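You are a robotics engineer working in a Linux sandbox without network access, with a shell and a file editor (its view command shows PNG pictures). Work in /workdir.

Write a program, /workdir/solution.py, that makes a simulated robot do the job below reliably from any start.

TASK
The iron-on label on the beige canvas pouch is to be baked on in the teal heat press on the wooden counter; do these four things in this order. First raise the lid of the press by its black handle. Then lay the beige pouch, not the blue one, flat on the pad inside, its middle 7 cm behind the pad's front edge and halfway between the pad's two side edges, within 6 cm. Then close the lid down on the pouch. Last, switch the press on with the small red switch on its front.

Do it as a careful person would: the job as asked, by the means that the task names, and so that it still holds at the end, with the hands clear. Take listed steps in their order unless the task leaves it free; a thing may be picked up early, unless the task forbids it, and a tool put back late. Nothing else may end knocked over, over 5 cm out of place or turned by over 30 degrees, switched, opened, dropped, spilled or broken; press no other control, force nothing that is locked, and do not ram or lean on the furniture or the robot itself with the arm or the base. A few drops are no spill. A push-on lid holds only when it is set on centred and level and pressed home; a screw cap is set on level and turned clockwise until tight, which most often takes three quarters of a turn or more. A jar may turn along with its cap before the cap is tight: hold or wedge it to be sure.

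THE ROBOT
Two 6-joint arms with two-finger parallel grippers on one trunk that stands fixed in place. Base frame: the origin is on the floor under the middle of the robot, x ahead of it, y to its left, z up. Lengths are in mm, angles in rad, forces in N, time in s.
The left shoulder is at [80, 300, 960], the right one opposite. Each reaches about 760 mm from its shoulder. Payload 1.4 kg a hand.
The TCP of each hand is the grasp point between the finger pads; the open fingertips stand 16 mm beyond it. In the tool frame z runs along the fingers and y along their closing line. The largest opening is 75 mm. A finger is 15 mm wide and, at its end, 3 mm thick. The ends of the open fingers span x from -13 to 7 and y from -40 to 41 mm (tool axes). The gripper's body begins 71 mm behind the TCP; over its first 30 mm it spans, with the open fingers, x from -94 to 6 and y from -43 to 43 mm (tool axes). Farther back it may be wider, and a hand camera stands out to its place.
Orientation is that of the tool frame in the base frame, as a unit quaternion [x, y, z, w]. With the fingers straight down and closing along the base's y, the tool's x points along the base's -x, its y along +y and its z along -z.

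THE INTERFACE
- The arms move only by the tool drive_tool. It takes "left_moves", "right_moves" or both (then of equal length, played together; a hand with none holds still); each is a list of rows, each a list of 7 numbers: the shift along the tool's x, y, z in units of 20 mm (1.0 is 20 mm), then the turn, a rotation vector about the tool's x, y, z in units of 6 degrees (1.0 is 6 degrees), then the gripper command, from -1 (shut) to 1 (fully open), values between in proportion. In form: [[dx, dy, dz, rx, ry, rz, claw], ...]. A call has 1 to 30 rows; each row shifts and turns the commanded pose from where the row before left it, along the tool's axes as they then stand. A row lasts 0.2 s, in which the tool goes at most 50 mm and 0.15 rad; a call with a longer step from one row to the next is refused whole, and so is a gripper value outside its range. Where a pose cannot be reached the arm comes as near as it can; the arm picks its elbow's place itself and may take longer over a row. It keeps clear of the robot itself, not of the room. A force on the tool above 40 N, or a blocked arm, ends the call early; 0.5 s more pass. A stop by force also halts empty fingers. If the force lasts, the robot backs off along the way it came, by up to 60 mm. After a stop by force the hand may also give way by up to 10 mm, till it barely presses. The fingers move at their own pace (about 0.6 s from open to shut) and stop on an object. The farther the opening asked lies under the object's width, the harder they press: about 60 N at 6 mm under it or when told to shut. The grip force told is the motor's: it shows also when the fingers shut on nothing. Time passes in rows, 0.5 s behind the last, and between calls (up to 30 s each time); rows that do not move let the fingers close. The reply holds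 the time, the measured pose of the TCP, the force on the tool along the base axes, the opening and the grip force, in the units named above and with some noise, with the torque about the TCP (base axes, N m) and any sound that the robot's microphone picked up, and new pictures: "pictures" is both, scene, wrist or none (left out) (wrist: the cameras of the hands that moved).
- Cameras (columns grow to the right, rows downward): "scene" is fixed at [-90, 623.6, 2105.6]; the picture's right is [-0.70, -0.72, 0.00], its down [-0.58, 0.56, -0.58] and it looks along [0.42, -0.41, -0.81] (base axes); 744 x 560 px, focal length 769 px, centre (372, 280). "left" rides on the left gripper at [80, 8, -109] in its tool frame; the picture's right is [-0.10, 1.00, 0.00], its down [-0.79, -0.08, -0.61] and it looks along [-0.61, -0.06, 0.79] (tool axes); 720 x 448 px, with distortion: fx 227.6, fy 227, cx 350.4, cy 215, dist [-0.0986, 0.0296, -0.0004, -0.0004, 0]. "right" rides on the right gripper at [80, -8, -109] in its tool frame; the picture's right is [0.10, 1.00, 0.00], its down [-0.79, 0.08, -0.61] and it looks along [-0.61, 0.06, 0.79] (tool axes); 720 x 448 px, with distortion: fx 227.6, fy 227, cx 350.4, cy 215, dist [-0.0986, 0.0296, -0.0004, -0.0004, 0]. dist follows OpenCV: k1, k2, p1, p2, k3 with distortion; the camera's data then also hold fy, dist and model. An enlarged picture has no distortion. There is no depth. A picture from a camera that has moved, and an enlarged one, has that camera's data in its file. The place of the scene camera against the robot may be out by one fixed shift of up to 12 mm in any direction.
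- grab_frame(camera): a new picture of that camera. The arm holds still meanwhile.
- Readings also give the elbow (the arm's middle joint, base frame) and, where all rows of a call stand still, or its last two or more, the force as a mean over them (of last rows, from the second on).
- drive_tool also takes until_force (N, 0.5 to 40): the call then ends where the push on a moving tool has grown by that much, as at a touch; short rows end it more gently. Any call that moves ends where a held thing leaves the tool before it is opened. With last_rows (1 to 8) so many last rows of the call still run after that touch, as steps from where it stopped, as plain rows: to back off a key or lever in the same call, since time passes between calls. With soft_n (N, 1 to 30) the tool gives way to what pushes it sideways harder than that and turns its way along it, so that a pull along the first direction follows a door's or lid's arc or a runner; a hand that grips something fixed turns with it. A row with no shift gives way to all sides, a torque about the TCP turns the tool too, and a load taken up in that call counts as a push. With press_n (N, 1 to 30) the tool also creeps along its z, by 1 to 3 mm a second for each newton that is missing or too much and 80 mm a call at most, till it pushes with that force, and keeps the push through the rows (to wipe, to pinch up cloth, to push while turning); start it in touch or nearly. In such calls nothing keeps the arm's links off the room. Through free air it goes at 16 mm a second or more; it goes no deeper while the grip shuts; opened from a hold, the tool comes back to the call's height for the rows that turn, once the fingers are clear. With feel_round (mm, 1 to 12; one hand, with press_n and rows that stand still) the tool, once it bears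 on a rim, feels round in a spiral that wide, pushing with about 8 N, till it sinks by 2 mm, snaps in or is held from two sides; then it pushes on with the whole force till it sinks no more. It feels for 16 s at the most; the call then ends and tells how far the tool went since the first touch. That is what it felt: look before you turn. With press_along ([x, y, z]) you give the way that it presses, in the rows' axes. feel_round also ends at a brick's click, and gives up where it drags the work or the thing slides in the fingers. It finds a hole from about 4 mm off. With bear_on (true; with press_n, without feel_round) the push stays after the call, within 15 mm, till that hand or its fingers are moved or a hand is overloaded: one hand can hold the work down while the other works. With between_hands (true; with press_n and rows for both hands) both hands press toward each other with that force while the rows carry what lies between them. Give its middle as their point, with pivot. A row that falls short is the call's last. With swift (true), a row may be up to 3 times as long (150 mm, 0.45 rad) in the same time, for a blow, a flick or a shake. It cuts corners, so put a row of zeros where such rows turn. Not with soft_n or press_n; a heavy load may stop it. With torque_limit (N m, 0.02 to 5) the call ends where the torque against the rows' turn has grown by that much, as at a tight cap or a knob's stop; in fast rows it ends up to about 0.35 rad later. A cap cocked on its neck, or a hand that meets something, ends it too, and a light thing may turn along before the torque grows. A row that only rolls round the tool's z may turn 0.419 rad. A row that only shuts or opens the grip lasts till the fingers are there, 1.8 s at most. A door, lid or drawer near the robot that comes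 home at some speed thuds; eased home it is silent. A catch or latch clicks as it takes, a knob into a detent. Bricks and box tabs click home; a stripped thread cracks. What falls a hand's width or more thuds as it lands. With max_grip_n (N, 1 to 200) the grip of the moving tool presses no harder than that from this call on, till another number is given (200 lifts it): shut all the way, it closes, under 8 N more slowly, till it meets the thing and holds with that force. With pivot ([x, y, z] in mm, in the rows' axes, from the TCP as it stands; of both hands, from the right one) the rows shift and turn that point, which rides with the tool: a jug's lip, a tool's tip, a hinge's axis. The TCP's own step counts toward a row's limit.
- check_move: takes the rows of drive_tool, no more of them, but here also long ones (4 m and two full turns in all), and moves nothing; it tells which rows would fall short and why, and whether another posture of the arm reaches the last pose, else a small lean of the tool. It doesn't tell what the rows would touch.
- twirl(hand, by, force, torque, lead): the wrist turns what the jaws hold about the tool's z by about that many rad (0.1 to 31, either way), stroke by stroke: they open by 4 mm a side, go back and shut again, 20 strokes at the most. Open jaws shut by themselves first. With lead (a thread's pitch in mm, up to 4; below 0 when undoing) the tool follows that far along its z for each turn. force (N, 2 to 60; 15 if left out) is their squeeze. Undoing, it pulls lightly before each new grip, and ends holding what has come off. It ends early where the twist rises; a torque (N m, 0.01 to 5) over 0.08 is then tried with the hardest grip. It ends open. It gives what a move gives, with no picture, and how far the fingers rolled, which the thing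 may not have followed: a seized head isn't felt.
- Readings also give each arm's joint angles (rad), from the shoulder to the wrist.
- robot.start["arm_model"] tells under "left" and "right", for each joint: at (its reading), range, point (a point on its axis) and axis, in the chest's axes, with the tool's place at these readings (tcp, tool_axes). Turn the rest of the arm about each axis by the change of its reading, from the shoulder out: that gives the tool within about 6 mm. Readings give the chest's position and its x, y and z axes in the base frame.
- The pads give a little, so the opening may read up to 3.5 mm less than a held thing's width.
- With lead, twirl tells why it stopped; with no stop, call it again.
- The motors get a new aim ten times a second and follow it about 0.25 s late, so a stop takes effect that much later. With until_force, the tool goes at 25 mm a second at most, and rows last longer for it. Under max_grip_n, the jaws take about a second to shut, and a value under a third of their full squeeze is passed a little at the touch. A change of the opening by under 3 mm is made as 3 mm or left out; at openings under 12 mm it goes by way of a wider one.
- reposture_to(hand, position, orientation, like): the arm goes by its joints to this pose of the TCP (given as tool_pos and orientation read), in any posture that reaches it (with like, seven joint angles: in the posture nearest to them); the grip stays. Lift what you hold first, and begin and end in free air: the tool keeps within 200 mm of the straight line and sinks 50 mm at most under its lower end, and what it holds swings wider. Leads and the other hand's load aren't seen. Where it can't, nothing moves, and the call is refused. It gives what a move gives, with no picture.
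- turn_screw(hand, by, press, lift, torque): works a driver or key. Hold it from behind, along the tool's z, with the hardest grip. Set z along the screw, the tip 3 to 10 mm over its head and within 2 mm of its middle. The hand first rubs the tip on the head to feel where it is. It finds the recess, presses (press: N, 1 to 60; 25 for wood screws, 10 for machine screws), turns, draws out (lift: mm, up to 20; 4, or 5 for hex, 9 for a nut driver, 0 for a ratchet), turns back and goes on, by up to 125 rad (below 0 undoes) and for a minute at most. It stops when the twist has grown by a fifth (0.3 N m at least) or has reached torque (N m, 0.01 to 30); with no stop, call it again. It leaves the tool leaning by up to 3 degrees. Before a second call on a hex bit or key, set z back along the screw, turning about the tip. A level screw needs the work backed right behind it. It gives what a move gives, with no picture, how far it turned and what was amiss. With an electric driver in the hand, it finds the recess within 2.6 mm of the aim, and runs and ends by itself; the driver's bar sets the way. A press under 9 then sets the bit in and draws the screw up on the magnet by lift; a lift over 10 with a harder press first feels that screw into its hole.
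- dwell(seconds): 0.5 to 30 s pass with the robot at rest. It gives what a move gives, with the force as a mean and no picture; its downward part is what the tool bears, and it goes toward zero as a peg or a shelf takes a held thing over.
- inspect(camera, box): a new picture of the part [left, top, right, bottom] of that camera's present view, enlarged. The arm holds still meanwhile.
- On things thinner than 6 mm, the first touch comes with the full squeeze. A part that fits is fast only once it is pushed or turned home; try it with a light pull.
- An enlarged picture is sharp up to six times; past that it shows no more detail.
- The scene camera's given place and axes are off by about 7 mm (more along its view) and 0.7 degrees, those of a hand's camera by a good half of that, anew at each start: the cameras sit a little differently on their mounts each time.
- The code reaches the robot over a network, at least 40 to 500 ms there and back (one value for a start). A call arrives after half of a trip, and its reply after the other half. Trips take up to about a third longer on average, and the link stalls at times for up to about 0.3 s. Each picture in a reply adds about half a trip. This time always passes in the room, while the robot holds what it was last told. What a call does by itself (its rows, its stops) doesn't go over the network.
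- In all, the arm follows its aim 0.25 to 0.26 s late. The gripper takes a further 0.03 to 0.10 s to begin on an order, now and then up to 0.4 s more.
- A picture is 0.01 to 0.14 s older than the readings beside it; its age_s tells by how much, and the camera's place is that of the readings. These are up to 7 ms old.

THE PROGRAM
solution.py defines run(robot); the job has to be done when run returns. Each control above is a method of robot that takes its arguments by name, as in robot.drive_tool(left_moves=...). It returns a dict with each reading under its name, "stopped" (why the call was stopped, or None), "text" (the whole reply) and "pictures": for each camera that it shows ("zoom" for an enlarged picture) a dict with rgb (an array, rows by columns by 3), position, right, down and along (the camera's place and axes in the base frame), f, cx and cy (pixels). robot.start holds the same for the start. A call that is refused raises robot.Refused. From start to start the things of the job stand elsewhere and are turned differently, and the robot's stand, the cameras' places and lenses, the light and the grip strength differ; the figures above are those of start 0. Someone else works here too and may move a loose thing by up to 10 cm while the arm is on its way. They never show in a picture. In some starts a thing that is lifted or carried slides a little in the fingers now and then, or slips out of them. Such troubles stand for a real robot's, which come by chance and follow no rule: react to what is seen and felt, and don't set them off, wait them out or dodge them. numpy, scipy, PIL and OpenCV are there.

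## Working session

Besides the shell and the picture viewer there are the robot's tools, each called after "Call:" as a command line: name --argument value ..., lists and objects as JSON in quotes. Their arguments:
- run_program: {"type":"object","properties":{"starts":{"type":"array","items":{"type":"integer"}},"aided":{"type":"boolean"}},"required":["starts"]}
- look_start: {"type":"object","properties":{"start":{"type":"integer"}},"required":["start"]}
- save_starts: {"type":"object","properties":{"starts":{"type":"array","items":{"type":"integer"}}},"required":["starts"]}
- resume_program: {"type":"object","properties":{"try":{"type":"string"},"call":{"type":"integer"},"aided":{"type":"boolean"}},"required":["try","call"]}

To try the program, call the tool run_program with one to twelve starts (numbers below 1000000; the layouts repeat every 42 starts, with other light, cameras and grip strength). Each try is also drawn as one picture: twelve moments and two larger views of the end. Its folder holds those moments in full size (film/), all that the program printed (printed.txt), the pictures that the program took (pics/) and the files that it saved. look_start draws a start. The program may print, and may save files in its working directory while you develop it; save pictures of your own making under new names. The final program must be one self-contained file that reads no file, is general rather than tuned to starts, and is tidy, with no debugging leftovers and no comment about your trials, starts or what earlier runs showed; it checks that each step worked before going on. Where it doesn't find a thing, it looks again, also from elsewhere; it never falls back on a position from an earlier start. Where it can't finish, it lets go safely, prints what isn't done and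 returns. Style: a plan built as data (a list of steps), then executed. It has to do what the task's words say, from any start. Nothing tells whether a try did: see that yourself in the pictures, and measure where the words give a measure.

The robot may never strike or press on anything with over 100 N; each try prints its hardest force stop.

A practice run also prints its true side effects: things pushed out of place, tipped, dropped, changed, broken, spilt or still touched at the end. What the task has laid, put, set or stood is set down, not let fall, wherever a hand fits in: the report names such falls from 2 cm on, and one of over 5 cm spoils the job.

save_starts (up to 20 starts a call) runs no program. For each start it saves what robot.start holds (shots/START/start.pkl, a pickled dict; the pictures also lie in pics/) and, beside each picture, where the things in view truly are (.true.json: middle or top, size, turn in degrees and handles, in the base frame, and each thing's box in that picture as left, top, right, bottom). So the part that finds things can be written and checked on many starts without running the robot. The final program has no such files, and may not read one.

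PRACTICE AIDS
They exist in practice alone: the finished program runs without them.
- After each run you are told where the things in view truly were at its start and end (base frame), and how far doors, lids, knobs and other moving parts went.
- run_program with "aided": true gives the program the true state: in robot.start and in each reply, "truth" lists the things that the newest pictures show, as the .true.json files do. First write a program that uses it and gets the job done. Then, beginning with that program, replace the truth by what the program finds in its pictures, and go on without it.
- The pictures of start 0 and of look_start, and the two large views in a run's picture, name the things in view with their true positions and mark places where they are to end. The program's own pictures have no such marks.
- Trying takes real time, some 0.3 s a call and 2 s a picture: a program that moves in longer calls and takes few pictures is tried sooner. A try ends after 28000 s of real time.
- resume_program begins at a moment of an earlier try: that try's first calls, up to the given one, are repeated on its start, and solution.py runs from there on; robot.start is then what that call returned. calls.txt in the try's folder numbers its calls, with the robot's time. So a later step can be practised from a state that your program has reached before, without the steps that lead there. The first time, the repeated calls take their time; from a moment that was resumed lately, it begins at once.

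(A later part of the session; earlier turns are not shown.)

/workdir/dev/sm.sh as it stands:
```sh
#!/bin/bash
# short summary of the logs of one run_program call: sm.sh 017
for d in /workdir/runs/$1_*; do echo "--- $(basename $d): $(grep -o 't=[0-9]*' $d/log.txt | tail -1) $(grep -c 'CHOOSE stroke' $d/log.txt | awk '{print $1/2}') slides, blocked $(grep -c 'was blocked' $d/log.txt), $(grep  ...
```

Call:
run_program --starts '[55,56,57,58,59,60,66,68,74,75]' --aided true

```text
start 55: the program ran to its end; ended at 243 s after 124 calls; force stops 0; side effects: none; picture: runs/030_start55/film.png
truly, at the start (base frame, mm): heat press lid middle [706.0, 250.0, 957.0], turned to -0.0 degrees (shut 0.0, open 55.0); canvas pouch middle [586.0, -34.0, 853.0], turned -152.0 degrees; heat press power switch middle [539.0, 130.0, 874.0], turned to -0.0 degrees (shut 0.0, open 40.0); heat press heat dial middle [540.0, 200.0, 882.0], turned to 0.0 degrees (shut 0.0, open 180.0); creased cotton square middle [680.0, -410.0, 865.0], its own corners [[552.0, -285.0, 867.0], [551.0, -533.0, 864.0], [809.0, -532.0, 865.0], [810.0, -285.0, 864.0]], 99% lying open; wool pressing mat middle [680.0, -410.0, 856.0], turned -90.0 degrees; tumble dryer start button middle [504.0, 515.0, 760.0], slid to -0.0 (shut 0.0, open 2.0); tumble dryer power button middle [504.0, 620.0, 760.0], slid to -0.0 (shut 0.0, open 2.0); mug middle [650.0, 570.0, 897.0], turned -90.0 degrees
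truly, at the end (base frame, mm): heat press lid middle [706.0, 250.0, 958.0], turned to 0.3 degrees (shut 0.0, open 55.0); canvas pouch middle [654.0, 248.0, 928.0], turned -123.0 degrees; heat press power switch middle [539.0, 130.0, 882.0], turned to 40.0 degrees (shut 0.0, open 40.0)
truly, parts that move: heat press lid turns from 0 (shut) to 55 (open) degrees: -0 at the start, -0 to 51.8 on the way, 0.3 at the end; heat press power switch turns from 0 (shut) to 40 (open) degrees: -0 at the start, -0 to 40 on the way, 40 at the end; heat press heat dial turns from 0 (shut) to 180 (open) degrees: 0 at the start, 0 to 0 on the way, 0 at the end; tumble dryer start button slides from 0 (shut) to 2 (open) mm: -0 at the start, -0 to -0 on the way, -0 at the end; tumble dryer power button slides from 0 (shut) to 2 (open) mm: -0 at the start, -0 to -0 on the way, -0 at the end; pressing bench top left drawer slides from 0 (shut) to 353 (open) mm: 0 at the start, 0 to 0 on the way, 0 at the end; tumble dryer program dial turns from 0 (shut) to 315 (open) degrees: -0 at the start, -0 to -0 on the way, -0 at the end
all steps are done

start 56: the program ran to its end; ended at 230 s after 117 calls; force stops 0; side effects: none; picture: runs/030_start56/film.png
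truly, at the start (base frame, mm): heat press lid middle [706.0, 200.0, 957.0], turned to -0.0 degrees (shut 0.0, open 55.0); canvas pouch middle [648.0, -95.0, 853.0], turned -37.0 degrees; heat press power switch middle [539.0, 80.0, 874.0], turned to -0.0 degrees (shut 0.0, open 40.0); heat press heat dial middle [540.0, 150.0, 882.0], turned to 0.0 degrees (shut 0.0, open 180.0); tumble dryer start button middle [504.0, 465.0, 760.0], slid to -0.0 (shut 0.0, open 2.0); creased cotton square middle [680.0, -460.0, 865.0], its own corners [[552.0, -335.0, 867.0], [551.0, -583.0, 864.0], [809.0, -582.0, 865.0], [810.0, -335.0, 864.0]], 99% lying open; wool pressing mat middle [680.0, -460.0, 856.0], turned -90.0 degrees; tumble dryer power button middle [504.0, 570.0, 760.0], slid to -0.0 (shut 0.0, open 2.0); mug middle [650.0, 520.0, 897.0], turned -90.0 degrees
truly, at the end (base frame, mm): heat press lid middle [706.0, 200.0, 958.0], turned to 0.3 degrees (shut 0.0, open 55.0); canvas pouch middle [630.0, 198.0, 928.0], turned -3.0 degrees; heat press power switch middle [539.0, 80.0, 882.0], turned to 40.0 degrees (shut 0.0, open 40.0); tumble dryer power button middle [504.0, 570.0, 760.0], slid to -0.0 (shut 0.0, open 2.0); tumble dryer start button middle [504.0, 465.0, 760.0], slid to -0.0 (shut 0.0, open 2.0); mug middle [650.0, 520.0, 897.0], turned -90.0 degrees
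truly, parts that move: heat press lid turns from 0 (shut) to 55 (open) degrees: -0 at the start, -0 to 51.2 on the way, 0.3 at the end; heat press power switch turns from 0 (shut) to 40 (open) degrees: -0 at the start, -0 to 40 on the way, 40 at the end; heat press heat dial turns from 0 (shut) to 180 (open) degrees: 0 at the start, 0 to 0 on the way, 0 at the end; tumble dryer start button slides from 0 (shut) to 2 (open) mm: -0 at the start, -0 to -0 on the way, -0 at the end; tumble dryer power button slides from 0 (shut) to 2 (open) mm: -0 at the start, -0 to -0 on the way, -0 at the end; pressing bench top left drawer slides from 0 (shut) to 353 (open) mm: 0 at the start, 0 to 0 on the way, 0 at the end; tumble dryer program dial turns from 0 (shut) to 315 (open) degrees: -0 at the start, -0 to -0 on the way, -0 at the end; kettle switch turns from 0 (shut) to 14 (open) degrees: 0 at the start, 0 to 0 on the way, 0 at the end
all steps are done

start 57: the program ran to its end; ended at 234 s after 105 calls; force stops 0; side effects: none; picture: runs/030_start57/film.png
truly, at the start (base frame, mm): heat press lid middle [706.0, 150.0, 957.0], turned to -0.0 degrees (shut 0.0, open 55.0); canvas pouch middle [646.0, -137.0, 853.0], turned 16.0 degrees; heat press power switch middle [539.0, 30.0, 874.0], turned to -0.0 degrees (shut 0.0, open 40.0); tumble dryer start button middle [504.0, 415.0, 760.0], slid to -0.0 (shut 0.0, open 2.0); heat press heat dial middle [540.0, 100.0, 882.0], turned to 0.0 degrees (shut 0.0, open 180.0); tumble dryer power button middle [504.0, 520.0, 760.0], slid to -0.0 (shut 0.0, open 2.0); mug middle [650.0, 470.0, 897.0], turned -90.0 degrees; creased cotton square middle [680.0, -510.0, 865.0], its own corners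 [[552.0, -385.0, 867.0], [551.0, -633.0, 864.0], [809.0, -632.0, 865.0], [810.0, -385.0, 864.0]], 99% lying open; wool pressing mat middle [680.0, -510.0, 856.0], turned -90.0 degrees; heat press middle [755.0, 150.0, 910.0], turned -90.0 degrees; tumble dryer program dial middle [496.0, 675.0, 776.0], turned to -0.0 degrees (shut 0.0, open 315.0); kettle switch middle [803.0, 483.0, 888.0], turned to 0.0 degrees (shut 0.0, open 14.0)
truly, at the end (base frame, mm): heat press lid middle [706.0, 150.0, 958.0], turned to 0.3 degrees (shut 0.0, open 55.0); canvas pouch middle [626.0, 153.0, 928.0], turned 51.0 degrees; heat press power switch middle [539.0, 30.0, 882.0], turned to 40.0 degrees (shut 0.0, open 40.0); tumble dryer power button middle [504.0, 520.0, 760.0], slid to -0.0 (shut 0.0, open 2.0)
truly, parts that move: heat press lid turns from 0 (shut) to 55 (open) degrees: -0 at the start, -0 to 49 on the way, 0.3 at the end; heat press power switch turns from 0 (shut) to 40 (open) degrees: -0 at the start, -0 to 40 on the way, 40 at the end; tumble dryer start button slides from 0 (shut) to 2 (open) mm: -0 at the start, -0 to -0 on the way, -0 at the end; heat press heat dial turns from 0 (shut) to 180 (open) degrees: 0 at the start, 0 to 0 on the way, 0 at the end; tumble dryer power button slides from 0 (shut) to 2 (open) mm: -0 at the start, -0 to -0 on the way, -0 at the end; tumble dryer program dial turns from 0 (shut) to 315 (open) degrees: -0 at the start, -0 to -0 on the way, -0 at the end; kettle switch turns from 0 (shut) to 14 (open) degrees: 0 at the start, 0 to 0 on the way, 0 at the end; pressing bench top left drawer slides from 0 (shut) to 353 (open) mm: 0 at the start, 0 to 0 on the way, 0 at the end
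all steps are done

start 58: the program ran to its end; ended at 204 s after 105 calls; force stops 0; side effects: none; picture: runs/030_start58/film.png
truly, at the start (base frame, mm): heat press lid middle [706.0, 200.0, 957.0], turned to -0.0 degrees (shut 0.0, open 55.0); canvas pouch middle [611.0, -100.0, 853.0], turned -59.0 degrees; heat press power switch middle [539.0, 80.0, 874.0], turned to -0.0 degrees (shut 0.0, open 40.0); heat press heat dial middle [540.0, 150.0, 882.0], turned to 0.0 degrees (shut 0.0, open 180.0); tumble dryer start button middle [504.0, 465.0, 760.0], slid to -0.0 (shut 0.0, open 2.0); creased cotton square middle [680.0, -460.0, 865.0], its own corners [[552.0, -335.0, 867.0], [551.0, -583.0, 864.0], [809.0, -582.0, 865.0], [810.0, -335.0, 864.0]], 99% lying open; wool pressing mat middle [680.0, -460.0, 856.0], turned -90.0 degrees; tumble dryer power button middle [504.0, 570.0, 760.0], slid to -0.0 (shut 0.0, open 2.0); mug middle [650.0, 520.0, 897.0], turned -90.0 degrees
truly, at the end (base frame, mm): heat press lid middle [706.0, 200.0, 958.0], turned to 0.3 degrees (shut 0.0, open 55.0); canvas pouch middle [635.0, 203.0, 928.0], turned -25.0 degrees; heat press power switch middle [539.0, 80.0, 882.0], turned to 40.0 degrees (shut 0.0, open 40.0); tumble dryer program dial middle [496.0, 725.0, 776.0], turned to -0.0 degrees (shut 0.0, open 315.0)
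truly, parts that move: heat press lid turns from 0 (shut) to 55 (open) degrees: -0 at the start, -0 to 51.4 on the way, 0.3 at the end; heat press power switch turns from 0 (shut) to 40 (open) degrees: -0 at the start, -0 to 40 on the way, 40 at the end; heat press heat dial turns from 0 (shut) to 180 (open) degrees: 0 at the start, 0 to 0 on the way, 0 at the end; tumble dryer start button slides from 0 (shut) to 2 (open) mm: -0 at the start, -0 to -0 on the way, -0 at the end; tumble dryer power button slides from 0 (shut) to 2 (open) mm: -0 at the start, -0 to -0 on the way, -0 at the end; pressing bench top left drawer slides from 0 (shut) to 353 (open) mm: 0 at the start, 0 to 0 on the way, 0 at the end; kettle switch turns from 0 (shut) to 14 (open) degrees: 0 at the start, 0 to 0 on the way, 0 at the end; tumble dryer program dial turns from 0 (shut) to 315 (open) degrees: -0 at the start, -0 to -0 on the way, -0 at the end
all steps are done

start 59: the program ran to its end; ended at 214 s after 104 calls; force stops 0; side effects: none; picture: runs/030_start59/film.png
truly, at the start (base frame, mm): heat press lid middle [706.0, 250.0, 957.0], turned to -0.0 degrees (shut 0.0, open 55.0); canvas pouch middle [632.0, -52.0, 853.0], turned 173.0 degrees; heat press power switch middle [539.0, 130.0, 874.0], turned to -0.0 degrees (shut 0.0, open 40.0); heat press heat dial middle [540.0, 200.0, 882.0], turned to 0.0 degrees (shut 0.0, open 180.0); creased cotton square middle [680.0, -410.0, 865.0], its own corners [[552.0, -285.0, 867.0], [551.0, -533.0, 864.0], [809.0, -532.0, 865.0], [810.0, -285.0, 864.0]], 99% lying open; wool pressing mat middle [680.0, -410.0, 856.0], turned -90.0 degrees; tumble dryer start button middle [504.0, 515.0, 760.0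], slid to -0.0 (shut 0.0, open 2.0); tumble dryer power button middle [504.0, 620.0, 760.0], slid to -0.0 (shut 0.0, open 2.0); mug middle [650.0, 570.0, 897.0], turned -90.0 degrees
truly, at the end (base frame, mm): heat press lid middle [706.0, 250.0, 958.0], turned to 0.3 degrees (shut 0.0, open 55.0); canvas pouch middle [625.0, 249.0, 928.0], turned -155.0 degrees; heat press power switch middle [539.0, 130.0, 882.0], turned to 40.0 degrees (shut 0.0, open 40.0)
truly, parts that move: heat press lid turns from 0 (shut) to 55 (open) degrees: -0 at the start, -0 to 51.7 on the way, 0.3 at the end; heat press power switch turns from 0 (shut) to 40 (open) degrees: -0 at the start, -0 to 40 on the way, 40 at the end; heat press heat dial turns from 0 (shut) to 180 (open) degrees: 0 at the start, 0 to 0 on the way, 0 at the end; tumble dryer start button slides from 0 (shut) to 2 (open) mm: -0 at the start, -0 to -0 on the way, -0 at the end; tumble dryer power button slides from 0 (shut) to 2 (open) mm: -0 at the start, -0 to -0 on the way, -0 at the end; pressing bench top left drawer slides from 0 (shut) to 353 (open) mm: 0 at the start, 0 to 0 on the way, 0 at the end; kettle switch turns from 0 (shut) to 14 (open) degrees: 0 at the start, 0 to 0 on the way, 0 at the end; tumble dryer program dial turns from 0 (shut) to 315 (open) degrees: -0 at the start, -0 to -0 on the way, -0 at the end
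all steps are done

start 60: the program ran to its end; ended at 235 s after 107 calls; force stops 0; side effects: none; picture: runs/030_start60/film.png
truly, at the start (base frame, mm): heat press lid middle [706.0, 200.0, 957.0], turned to -0.0 degrees (shut 0.0, open 55.0); canvas pouch middle [620.0, -120.0, 853.0], turned 100.0 degrees; heat press power switch middle [539.0, 80.0, 874.0], turned to -0.0 degrees (shut 0.0, open 40.0); heat press heat dial middle [540.0, 150.0, 882.0], turned to 0.0 degrees (shut 0.0, open 180.0); tumble dryer start button middle [504.0, 465.0, 760.0], slid to -0.0 (shut 0.0, open 2.0); creased cotton square middle [680.0, -460.0, 865.0], its own corners [[552.0, -335.0, 867.0], [551.0, -583.0, 864.0], [809.0, -582.0, 865.0], [810.0, -335.0, 864.0]], 99% lying open; wool pressing mat middle [680.0, -460.0, 856.0], turned -90.0 degrees; tumble dryer power button middle [504.0, 570.0, 760.0], slid to -0.0 (shut 0.0, open 2.0); mug middle [650.0, 520.0, 897.0], turned -90.0 degrees
truly, at the end (base frame, mm): heat press lid middle [706.0, 200.0, 958.0], turned to 0.3 degrees (shut 0.0, open 55.0); canvas pouch middle [638.0, 198.0, 928.0], turned 134.0 degrees; heat press power switch middle [539.0, 80.0, 882.0], turned to 40.0 degrees (shut 0.0, open 40.0); tumble dryer program dial middle [496.0, 725.0, 776.0], turned to -0.0 degrees (shut 0.0, open 315.0)
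truly, parts that move: heat press lid turns from 0 (shut) to 55 (open) degrees: -0 at the start, -0 to 49.6 on the way, 0.3 at the end; heat press power switch turns from 0 (shut) to 40 (open) degrees: -0 at the start, -0 to 40 on the way, 40 at the end; heat press heat dial turns from 0 (shut) to 180 (open) degrees: 0 at the start, 0 to 0 on the way, 0 at the end; tumble dryer start button slides from 0 (shut) to 2 (open) mm: -0 at the start, -0 to -0 on the way, -0 at the end; tumble dryer power button slides from 0 (shut) to 2 (open) mm: -0 at the start, -0 to -0 on the way, -0 at the end; pressing bench top left drawer slides from 0 (shut) to 353 (open) mm: 0 at the start, 0 to 0 on the way, 0 at the end; tumble dryer program dial turns from 0 (shut) to 315 (open) degrees: -0 at the start, -0 to -0 on the way, -0 at the end; kettle switch turns from 0 (shut) to 14 (open) degrees: 0 at the start, 0 to 0 on the way, 0 at the end
all steps are done

start 66: the program ran to its end; ended at 208 s after 103 calls; force stops 0; side effects: none; picture: runs/030_start66/film.png
truly, at the start (base frame, mm): heat press lid middle [676.0, -323.0, 957.0], turned to -0.0 degrees (shut 0.0, open 55.0); canvas pouch middle [386.0, -443.0, 853.0], turned 121.0 degrees; heat press power switch middle [473.0, -289.0, 874.0], turned to -0.0 degrees (shut 0.0, open 40.0); heat press heat dial middle [523.0, -241.0, 882.0], turned to 0.0 degrees (shut 0.0, open 180.0); pressing bench top left drawer middle [610.0, -440.0, 650.0], slid to 0.0 (shut 0.0, open 353.0); heat press middle [711.0, -357.0, 910.0], turned -135.0 degrees
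truly, at the end (base frame, mm): heat press lid middle [676.0, -322.0, 958.0], turned to 0.2 degrees (shut 0.0, open 55.0); canvas pouch middle [618.0, -271.0, 928.0], turned 150.0 degrees; heat press pad top [672.0, -318.0, 925.0], turned -135.0 degrees; heat press power switch middle [473.0, -289.0, 882.0], turned to 40.0 degrees (shut 0.0, open 40.0); creased cotton square middle [191.0, -771.0, 865.0], its own corners [[188.0, -592.0, 867.0], [13.0, -767.0, 864.0], [196.0, -949.0, 865.0], [371.0, -774.0, 864.0]], 99% lying open; wool pressing mat middle [191.0, -771.0, 856.0], turned -135.0 degrees
truly, parts that move: heat press lid turns from 0 (shut) to 55 (open) degrees: -0 at the start, -0 to 51.7 on the way, 0.2 at the end; heat press power switch turns from 0 (shut) to 40 (open) degrees: -0 at the start, -0 to 40 on the way, 40 at the end; heat press heat dial turns from 0 (shut) to 180 (open) degrees: 0 at the start, 0 to 0 on the way, 0 at the end; pressing bench top left drawer slides from 0 (shut) to 353 (open) mm: 0 at the start, 0 to 0 on the way, 0 at the end; tumble dryer start button slides from 0 (shut) to 2 (open) mm: -0 at the start, -0 to -0 on the way, -0 at the end; kettle switch turns from 0 (shut) to 14 (open) degrees: 0 at the start, 0 to 0 on the way, 0 at the end; tumble dryer power button slides from 0 (shut) to 2 (open) mm: -0 at the start, -0 to -0 on the way, -0 at the end
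all steps are done

start 68: the program ran to its end; ended at 406 s after 176 calls; force stops 0; side effects: none; picture: runs/030_start68/film.png
truly, at the start (base frame, mm): heat press lid middle [676.0, -323.0, 957.0], turned to -0.0 degrees (shut 0.0, open 55.0); canvas pouch middle [416.0, -479.0, 853.0], turned 161.0 degrees; heat press power switch middle [473.0, -289.0, 874.0], turned to -0.0 degrees (shut 0.0, open 40.0); heat press heat dial middle [523.0, -241.0, 882.0], turned to 0.0 degrees (shut 0.0, open 180.0); pressing bench top left drawer middle [610.0, -440.0, 650.0], slid to 0.0 (shut 0.0, open 353.0); heat press middle [711.0, -357.0, 910.0], turned -135.0 degrees
truly, at the end (base frame, mm): heat press lid middle [676.0, -322.0, 958.0], turned to 0.3 degrees (shut 0.0, open 55.0); canvas pouch middle [629.0, -276.0, 928.0], turned -164.0 degrees; heat press power switch middle [473.0, -289.0, 882.0], turned to 40.0 degrees (shut 0.0, open 40.0); creased cotton square middle [191.0, -771.0, 865.0], its own corners [[188.0, -592.0, 867.0], [13.0, -767.0, 864.0], [196.0, -949.0, 865.0], [371.0, -774.0, 864.0]], 99% lying open; wool pressing mat middle [191.0, -771.0, 856.0], turned -135.0 degrees
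truly, parts that move: heat press lid turns from 0 (shut) to 55 (open) degrees: -0 at the start, -0 to 51.4 on the way, 0.3 at the end; heat press power switch turns from 0 (shut) to 40 (open) degrees: -0 at the start, -0 to 40 on the way, 40 at the end; heat press heat dial turns from 0 (shut) to 180 (open) degrees: 0 at the start, 0 to 0 on the way, 0 at the end; pressing bench top left drawer slides from 0 (shut) to 353 (open) mm: 0 at the start, 0 to 0 on the way, 0 at the end; tumble dryer start button slides from 0 (shut) to 2 (open) mm: -0 at the start, -0 to -0 on the way, -0 at the end; kettle switch turns from 0 (shut) to 14 (open) degrees: 0 at the start, 0 to 0 on the way, 0 at the end; tumble dryer power button slides from 0 (shut) to 2 (open) mm: -0 at the start, -0 to -0 on the way, -0 at the end
lay the beige pouch on the pad: the pouch is not where it was; looking again
lay the beige pouch on the pad: the left hand's picture does not show the press clearly; looking again
lay the beige pouch on the pad: no arm can reach it; looking again
lay the beige pouch on the pad: the pouch has been moved; looking again
lay the beige pouch on the pad: the pouch no longer overhangs there; looking again
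all steps are done

start 74: the program ran to its end; ended at 233 s after 117 calls; force stops 0; side effects: none; picture: runs/030_start74/film.png
truly, at the start (base frame, mm): heat press lid middle [706.0, 300.0, 957.0], turned to -0.0 degrees (shut 0.0, open 55.0); canvas pouch middle [592.0, -4.0, 853.0], turned -130.0 degrees; heat press power switch middle [539.0, 180.0, 874.0], turned to -0.0 degrees (shut 0.0, open 40.0); heat press heat dial middle [540.0, 250.0, 882.0], turned to 0.0 degrees (shut 0.0, open 180.0); creased cotton square middle [680.0, -360.0, 865.0], its own corners [[552.0, -235.0, 867.0], [551.0, -483.0, 864.0], [809.0, -482.0, 865.0], [810.0, -235.0, 864.0]], 99% lying open; wool pressing mat middle [680.0, -360.0, 856.0], turned -90.0 degrees; tumble dryer start button middle [504.0, 565.0, 760.0], slid to -0.0 (shut 0.0, open 2.0); tumble dryer power button middle [504.0, 670.0, 760.0], slid to -0.0 (shut 0.0, open 2.0); heat press middle [755.0, 300.0, 910.0], turned -90.0 degrees
truly, at the end (base frame, mm): heat press lid middle [706.0, 300.0, 958.0], turned to 0.2 degrees (shut 0.0, open 55.0); canvas pouch middle [650.0, 303.0, 928.0], turned -100.0 degrees; heat press power switch middle [539.0, 180.0, 882.0], turned to 40.0 degrees (shut 0.0, open 40.0); tumble dryer start button middle [504.0, 565.0, 760.0], slid to -0.0 (shut 0.0, open 2.0); heat press heat dial middle [540.0, 250.0, 882.0], turned to 0.0 degrees (shut 0.0, open 180.0)
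truly, parts that move: heat press lid turns from 0 (shut) to 55 (open) degrees: -0 at the start, -0 to 51.7 on the way, 0.2 at the end; heat press power switch turns from 0 (shut) to 40 (open) degrees: -0 at the start, -0 to 40 on the way, 40 at the end; heat press heat dial turns from 0 (shut) to 180 (open) degrees: 0 at the start, 0 to 0 on the way, 0 at the end; tumble dryer start button slides from 0 (shut) to 2 (open) mm: -0 at the start, -0 to -0 on the way, -0 at the end; tumble dryer power button slides from 0 (shut) to 2 (open) mm: -0 at the start, -0 to -0 on the way, -0 at the end; pressing bench top left drawer slides from 0 (shut) to 353 (open) mm: 0 at the start, 0 to 0 on the way, 0 at the end; kettle switch turns from 0 (shut) to 14 (open) degrees: 0 at the start, 0 to 0 on the way, 0 at the end
all steps are done

start 75: the program ran to its end; ended at 553 s after 240 calls; force stops 0; side effects: none; picture: runs/030_start75/film.png
truly, at the start (base frame, mm): heat press lid middle [706.0, 300.0, 957.0], turned to -0.0 degrees (shut 0.0, open 55.0); canvas pouch middle [589.0, -5.0, 853.0], turned -72.0 degrees; heat press power switch middle [539.0, 180.0, 874.0], turned to -0.0 degrees (shut 0.0, open 40.0); heat press heat dial middle [540.0, 250.0, 882.0], turned to 0.0 degrees (shut 0.0, open 180.0); creased cotton square middle [680.0, -360.0, 865.0], its own corners [[552.0, -235.0, 867.0], [551.0, -483.0, 864.0], [809.0, -482.0, 865.0], [810.0, -235.0, 864.0]], 99% lying open; wool pressing mat middle [680.0, -360.0, 856.0], turned -90.0 degrees; tumble dryer start button middle [504.0, 565.0, 760.0], slid to -0.0 (shut 0.0, open 2.0); tumble dryer power button middle [504.0, 670.0, 760.0], slid to -0.0 (shut 0.0, open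 2.0)
truly, at the end (base frame, mm): heat press lid middle [706.0, 300.0, 958.0], turned to 0.3 degrees (shut 0.0, open 55.0); canvas pouch middle [653.0, 300.0, 928.0], turned 137.0 degrees; heat press power switch middle [539.0, 180.0, 882.0], turned to 40.0 degrees (shut 0.0, open 40.0); tumble dryer start button middle [504.0, 565.0, 760.0], slid to -0.0 (shut 0.0, open 2.0); heat press heat dial middle [540.0, 250.0, 882.0], turned to 0.0 degrees (shut 0.0, open 180.0)
truly, parts that move: heat press lid turns from 0 (shut) to 55 (open) degrees: -0 at the start, -0 to 52.1 on the way, 0.3 at the end; heat press power switch turns from 0 (shut) to 40 (open) degrees: -0 at the start, -0 to 40 on the way, 40 at the end; heat press heat dial turns from 0 (shut) to 180 (open) degrees: 0 at the start, 0 to 0 on the way, 0 at the end; tumble dryer start button slides from 0 (shut) to 2 (open) mm: -0 at the start, -0 to -0 on the way, -0 at the end; tumble dryer power button slides from 0 (shut) to 2 (open) mm: -0 at the start, -0 to -0 on the way, -0 at the end; pressing bench top left drawer slides from 0 (shut) to 353 (open) mm: 0 at the start, 0 to 0 on the way, 0 at the end; orange iron heat dial turns from 0 (shut) to 270 (open) degrees: 0 at the start, 0 to 0 on the way, 0 at the end; pressing bench top right drawer slides from 0 (shut) to 353 (open) mm: 0 at the start, 0 to 0 on the way, 0 at the end
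lay the beige pouch on the pad: stopped in row 4 (right hand): the arm was blocked; the commanded pose is now the measured one; looking again
lay the beige pouch on the pad: stopped in row 11 (right hand): the arm was blocked; the commanded pose is now the measured one; looking again
all steps are done
```

```bash
cd /workdir; bash dev/sm.sh 030; grep -n '=====\|!!!\|CHOOSE\|LOOK' runs/030_start68/log.txt | cut -c1-260 | sed -n 6,70p
```

```text
--- 030_start55: t=243 2 slides, blocked 2, pouch [104.  -2.  78.] yaw 57 tilt 0 TRUE lid 0.3 sw 40.0
--- 030_start56: t=230 1 slides, blocked 1, pouch [80. -2. 78.] yaw 177 tilt 0 TRUE lid 0.3 sw 40.0
--- 030_start57: t=233 1 slides, blocked 2, pouch [76.  3. 78.] yaw 51 tilt 0 TRUE lid 0.3 sw 40.0
--- 030_start58: t=204 1 slides, blocked 1, pouch [85.  3. 78.] yaw 155 tilt 0 TRUE lid 0.3 sw 40.0
--- 030_start59: t=213 1 slides, blocked 3, pouch [75. -1. 78.] yaw 25 tilt 0 TRUE lid 0.3 sw 40.0
--- 030_start60: t=235 1 slides, blocked 2, pouch [88. -2. 78.] yaw 134 tilt 0 TRUE lid 0.3 sw 40.0
--- 030_start66: t=208 1 slides, blocked 0, pouch [78.6 -4.2 78. ] yaw 15 tilt 0 TRUE lid 0.2 sw 40.0
--- 030_start68: t=406 3.5 slides, blocked 0, pouch [89.9  0.  78. ] yaw 61 tilt 0 TRUE lid 0.3 sw 40.0
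!!! lay the beige pouch on the pad: the pouch is not where it was; looking again
LOOK FAILED 61 the left hand's picture does not show the press clearly
!!! lay the beige pouch on the pad: the left hand's picture does not show the press clearly; looking again
!!! lay the beige pouch on the pad: no arm can reach it; looking again
!!! lay the beige pouch on the pad: the pouch has been moved; looking again
!!! lay the beige pouch on the pad: the pouch no longer overhangs there; looking again
--- 030_start74: t=232 2 slides, blocked 1, pouch [100.   3.  78.] yaw 80 tilt 0 TRUE lid 0.2 sw 40.0
--- 030_start75: t=552 5 slides, blocked 6, pouch [103.   0.  78.] yaw 137 tilt 0 TRUE lid 0.3 sw 40.0
23:LOOK #23 right d [ 2.3 -0.8  0.4 -0.1  0.8 -0.1] tot [-0.2 -5.4 13.1] [1.9 2.2 1.9] good 157/183 label 0/0 lid=51.7 switch=0.0  | TRUE lid 51.4 sw -0.0 pouch [  82.8 -294.2    3. ] yaw 26 tilt 0
24:===== lay the beige pouch on the pad
27:CHOOSE gaze 1.84 (right 1 40 45 220) base 0.73 margin 0.59 cpu 0.0
30:LOOK #29 right d [-2.8 -3.3  0.5  1.9 -1.3 -0.6] tot [-1.4 -7.9 21.6] [ 4.8  0.4 -2. ] good 174/186 label 40/40 lid=51.5 pu=83.7 pv=-296.2 pyaw=25.7 switch=0.0 pw=3.0  | TRUE lid 51.4 sw -0.0 pouch [  82.8 -294.2    3. ] yaw 26 tilt 0
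31:CHOOSE gaze 0.74 (right 1 40 45 220) base 0.73 margin 0.59 cpu 0.0
32:CHOOSE laying 2.77 (-20 0) base 1.52 margin 0.48 cpu 0.0
33:CHOOSE laying 2.32 (0 0) base 1.07 margin 0.48 cpu 0.0
34:CHOOSE laying 5.64 (20 4) base 2.34 margin 0.17 cpu 0.0
35:CHOOSE laying 3.52 (20 4) base 2.17 margin 0.30 cpu 0.0
36:CHOOSE pinch_from 9.53 ((-25.8 -281.6 3.0) left 1 -45 0 30) base 7.83 margin 0.25 cpu 4.2
37:CHOOSE stroke 1.21 (right 1 15 59) base 0.05 margin 0.37 cpu 0.1
40:LOOK #32 right d [-0.9  2.4  4.3 -0.8 -0.2 -0.5] tot [-4.5 -6.1 21.1] [ 3.4  0.6 -2.5] good 130/165 label 40/40 lid=51.0 pu=83.8 pv=-296.5 pyaw=25.5 switch=0.0 pw=3.0  | TRUE lid 51.4 sw -0.0 pouch [  82.8 -294.2    3. ] yaw 26 tilt 0
41:CHOOSE stroke 0.05 (right 1 15 59) base 0.05 margin 0.40 cpu 0.0
44:LOOK #35 right d [ 0.2  0.3 -2.2  0.5  0.  -0. ] tot [-4.3 -6.2 18.9] [ 4.   0.7 -2.5] good 60/98 label 0/0 lid=51.1 switch=0.0  | TRUE lid 51.4 sw -0.0 pouch [ 148.6 -326.     3. ] yaw 26 tilt 0
45:!!! lay the beige pouch on the pad: the pouch is not where it was; looking again
49:CHOOSE gaze 1.87 (right 1 20 45 220) base 0.73 margin 0.60 cpu 0.0
52:LOOK #41 right d [-0.1 -0.  -2.9  0.1 -0.1  0. ] tot [-3.5 -4.3 19. ] [ 4.6 -0.2 -1.8] good 112/140 label 40/40 lid=51.1 pu=150.4 pv=-327.3 pyaw=26.5 switch=0.0 pw=3.0  | TRUE lid 51.4 sw -0.0 pouch [ 148.6 -326.     3. ] yaw 26 tilt 0
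53:CHOOSE gaze 0.74 (right 1 20 45 220) base 0.73 margin 0.61 cpu 0.0
54:CHOOSE laying 2.77 (-20 0) base 1.52 margin 0.48 cpu 0.0
55:CHOOSE laying 2.32 (0 0) base 1.07 margin 0.48 cpu 0.0
56:CHOOSE laying 5.70 (20 4) base 2.34 margin 0.16 cpu 0.0
57:CHOOSE laying 3.59 (20 4) base 2.17 margin 0.31 cpu 0.0
58:CHOOSE pinch_from 10.23 ((-25.8 -282.3 3.0) left 1 -45 0 30) base 8.55 margin 0.25 cpu 4.2
59:CHOOSE stroke 1.22 (right 1 15 54) base 0.11 margin 0.35 cpu 0.1
62:LOOK #44 right d [ 0.2  0.2  4.1 -0.3  0.2  0.1] tot [-4.1 -6.1 20.8] [ 4.   0.6 -2.1] good 101/113 label 40/40 lid=51.1 pu=149.5 pv=-327.0 pyaw=26.4 switch=0.0 pw=3.0  | TRUE lid 51.4 sw -0.0 pouch [ 148.6 -326.     3. ] yaw 26 tilt 0
63:CHOOSE stroke 0.12 (right 1 15 54) base 0.11 margin 0.33 cpu 0.0
66:LOOK #47 right d [ 0.1  0.  -0.7  0.1  0.3  0.1] tot [-4.  -6.9 19.9] [ 4.1  1.  -2. ] good 53/69 label 30/30 lid=51.2 pu=149.2 pv=-328.0 pyaw=26.4 switch=0.0 pw=3.0  | TRUE lid 51.4 sw -0.0 pouch [ 148.6 -326.     3. ] yaw 26 tilt 0
70:LOOK #51 right d [ 0.1  0.1 -0.3  0.1 -0.1 -0.1] tot [-4.  -6.7 19.7] [ 4.1  0.9 -2.1] good 51/66 label 28/28 lid=51.2 pu=149.2 pv=-330.1 pyaw=26.2 switch=0.0 pw=3.0  | TRUE lid 51.4 sw -0.0 pouch [ 148.6 -326.     3. ] yaw 26 tilt 0
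74:LOOK #56 right d [-0.3 -1.1  1.8 -0.4 -0.5  0.1] tot [-5.6 -6.  20.2] [ 3.5  1.1 -1.9] good 109/160 label 40/40 lid=51.1 pu=-23.7 pv=-282.5 pyaw=27.9 switch=0.0 pw=3.0  | TRUE lid 51.4 sw -0.0 pouch [ -24.  -280.7    3. ] yaw 28 tilt 0
75:CHOOSE laying 2.77 (-20 0) base 1.52 margin 0.48 cpu 0.0
76:CHOOSE laying 2.32 (0 0) base 1.07 margin 0.48 cpu 0.0
77:CHOOSE laying 6.15 (20 4) base 2.34 margin 0.13 cpu 0.0
78:CHOOSE laying 3.71 (20 4) base 2.17 margin 0.30 cpu 0.0
79:CHOOSE pinch_from 5.52 (None left 1 -45 0 30) base 3.90 margin 0.26 cpu 2.6
80:CHOOSE pinch 5.52 (left 1 -45 0 30) base 3.90 margin 0.26 cpu 0.4
84:LOOK FAILED 61 the left hand's picture does not show the press clearly
85:!!! lay the beige pouch on the pad: the left hand's picture does not show the press clearly; looking again
88:CHOOSE laying 2.76 (-20 0) base 1.52 margin 0.48 cpu 0.0
89:CHOOSE laying 2.32 (0 0) base 1.07 margin 0.48 cpu 0.0
90:CHOOSE laying 6.11 (20 4) base 2.34 margin 0.13 cpu 0.0
91:CHOOSE laying 3.46 (20 4) base 2.17 margin 0.30 cpu 0.0
92:CHOOSE pinch_from 5.52 (None left 1 -45 0 30) base 3.90 margin 0.26 cpu 2.7
93:CHOOSE pinch 5.84 (left 1 -45 4 30) base 4.54 margin 0.41 cpu 0.5
96:LOOK #68 left d [ 6.3 -1.3  1.6  3.7 -4.9  1.4] tot [ 6.3 -1.3  1.6] [ 3.7 -4.9  1.4] good 29/56 label 20/31 lid=51.1 pu=317.6 pv=-453.2 pyaw=81.2 switch=0.0 pw=3.0  | TRUE lid 51.4 sw -0.0 pouch [ -24.  -280.7    3. ] yaw 28 tilt 0
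97:CHOOSE pinch inf None None cpu 0.2
98:!!! lay the beige pouch on the pad: no arm can reach it; looking again
101:CHOOSE laying 2.76 (-20 0) base 1.52 margin 0.51 cpu 0.0
102:CHOOSE laying 2.32 (0 0) base 1.07 margin 0.39 cpu 0.0
103:CHOOSE laying 6.11 (20 4) base 2.34 margin 0.13 cpu 0.0
104:CHOOSE laying 3.46 (20 4) base 2.17 margin 0.30 cpu 0.0
105:CHOOSE pinch_from 13.30 ((-39.8 -275.4 3.0) left -1 -30 4 30) base 11.71 margin 0.41 cpu 5.0
106:CHOOSE stroke 1.24 (right -1 0 59) base 0.00 margin 0.45 cpu 0.0
109:LOOK #74 right d [ 5.9  0.3  2.3  0.5  1.1 -0.1] tot [-1.3 -9.3 17.1] [ 4.2  1.  -2.5] good 77/80 label 39/39 lid=51.1 pu=-25.0 pv=-282.7 pyaw=27.9 switch=0.0 pw=3.0  | TRUE lid 51.4 sw -0.0 pouch [ -24.  -280.7    3. ] yaw 28 tilt 0
110:CHOOSE stroke 1.17 (right -1 0 59) base 0.00 margin 0.49 cpu 0.1
113:LOOK #77 right d [-0.8  3.7  1.6 -0.7 -1.   0. ] tot [-4.6 -5.8 17. ] [ 2.4  1.6 -2.9] good 143/166 label 39/39 lid=51.7 pu=-24.0 pv=-281.0 pyaw=27.8 switch=0.0 pw=3.0  | TRUE lid 51.4 sw -0.0 pouch [ -24.  -280.7    3. ] yaw 28 tilt 0
114:CHOOSE stroke 0.01 (right -1 0 59) base 0.00 margin 0.50 cpu 0.0
117:LOOK #80 right d [-0.  -4.8  0.9  0.1 -0.   0.8] tot [ -4.2 -10.2  18.2] [ 2.7  1.4 -2. ] good 118/145 label 29/29 lid=51.1 pu=-24.9 pv=-286.0 pyaw=28.5 switch=0.0 pw=3.0  | TRUE lid 51.4 sw -0.0 pouch [ -24.  -280.7    3. ] yaw 28 tilt 0
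121:LOOK #84 right d [-3.3 -0.9 -0.4  0.1  0.3 -0.5] tot [ -7.4 -11.1  17.7] [ 2.8  1.7 -2.4] good 115/142 label 29/29 lid=51.1 pu=-28.1 pv=-285.6 pyaw=28.2 switch=0.0 pw=3.0  | TRUE lid 51.4 sw -0.0 pouch [ -24.  -280.7    3. ] yaw 28 tilt 0
125:LOOK #88 right d [ 3.8  5.8 -0.4 -0.4 -0.3 -0.4] tot [-4.  -6.  17.2] [ 2.1  1.6 -3. ] good 154/179 label 40/40 lid=51.7 pu=-28.4 pv=-271.2 pyaw=28.0 switch=0.0 pw=3.0  | TRUE lid 51.4 sw -0.0 pouch [ -28.9 -271.5    3. ] yaw 28 tilt 0
126:CHOOSE laying 2.76 (-20 0) base 1.52 margin 0.51 cpu 0.0
127:CHOOSE laying 2.32 (0 0) base 1.07 margin 0.39 cpu 0.0
128:CHOOSE laying 6.28 (20 8) base 4.29 margin 0.31 cpu 0.0
129:CHOOSE laying 3.55 (20 4) base 2.17 margin 0.30 cpu 0.0
130:CHOOSE pinch_from 5.30 (None left 1 -45 0 30) base 3.68 margin 0.26 cpu 2.7
131:CHOOSE pinch 5.32 (left -1 -30 4 15) base 3.47 margin 0.39 cpu 0.4
```

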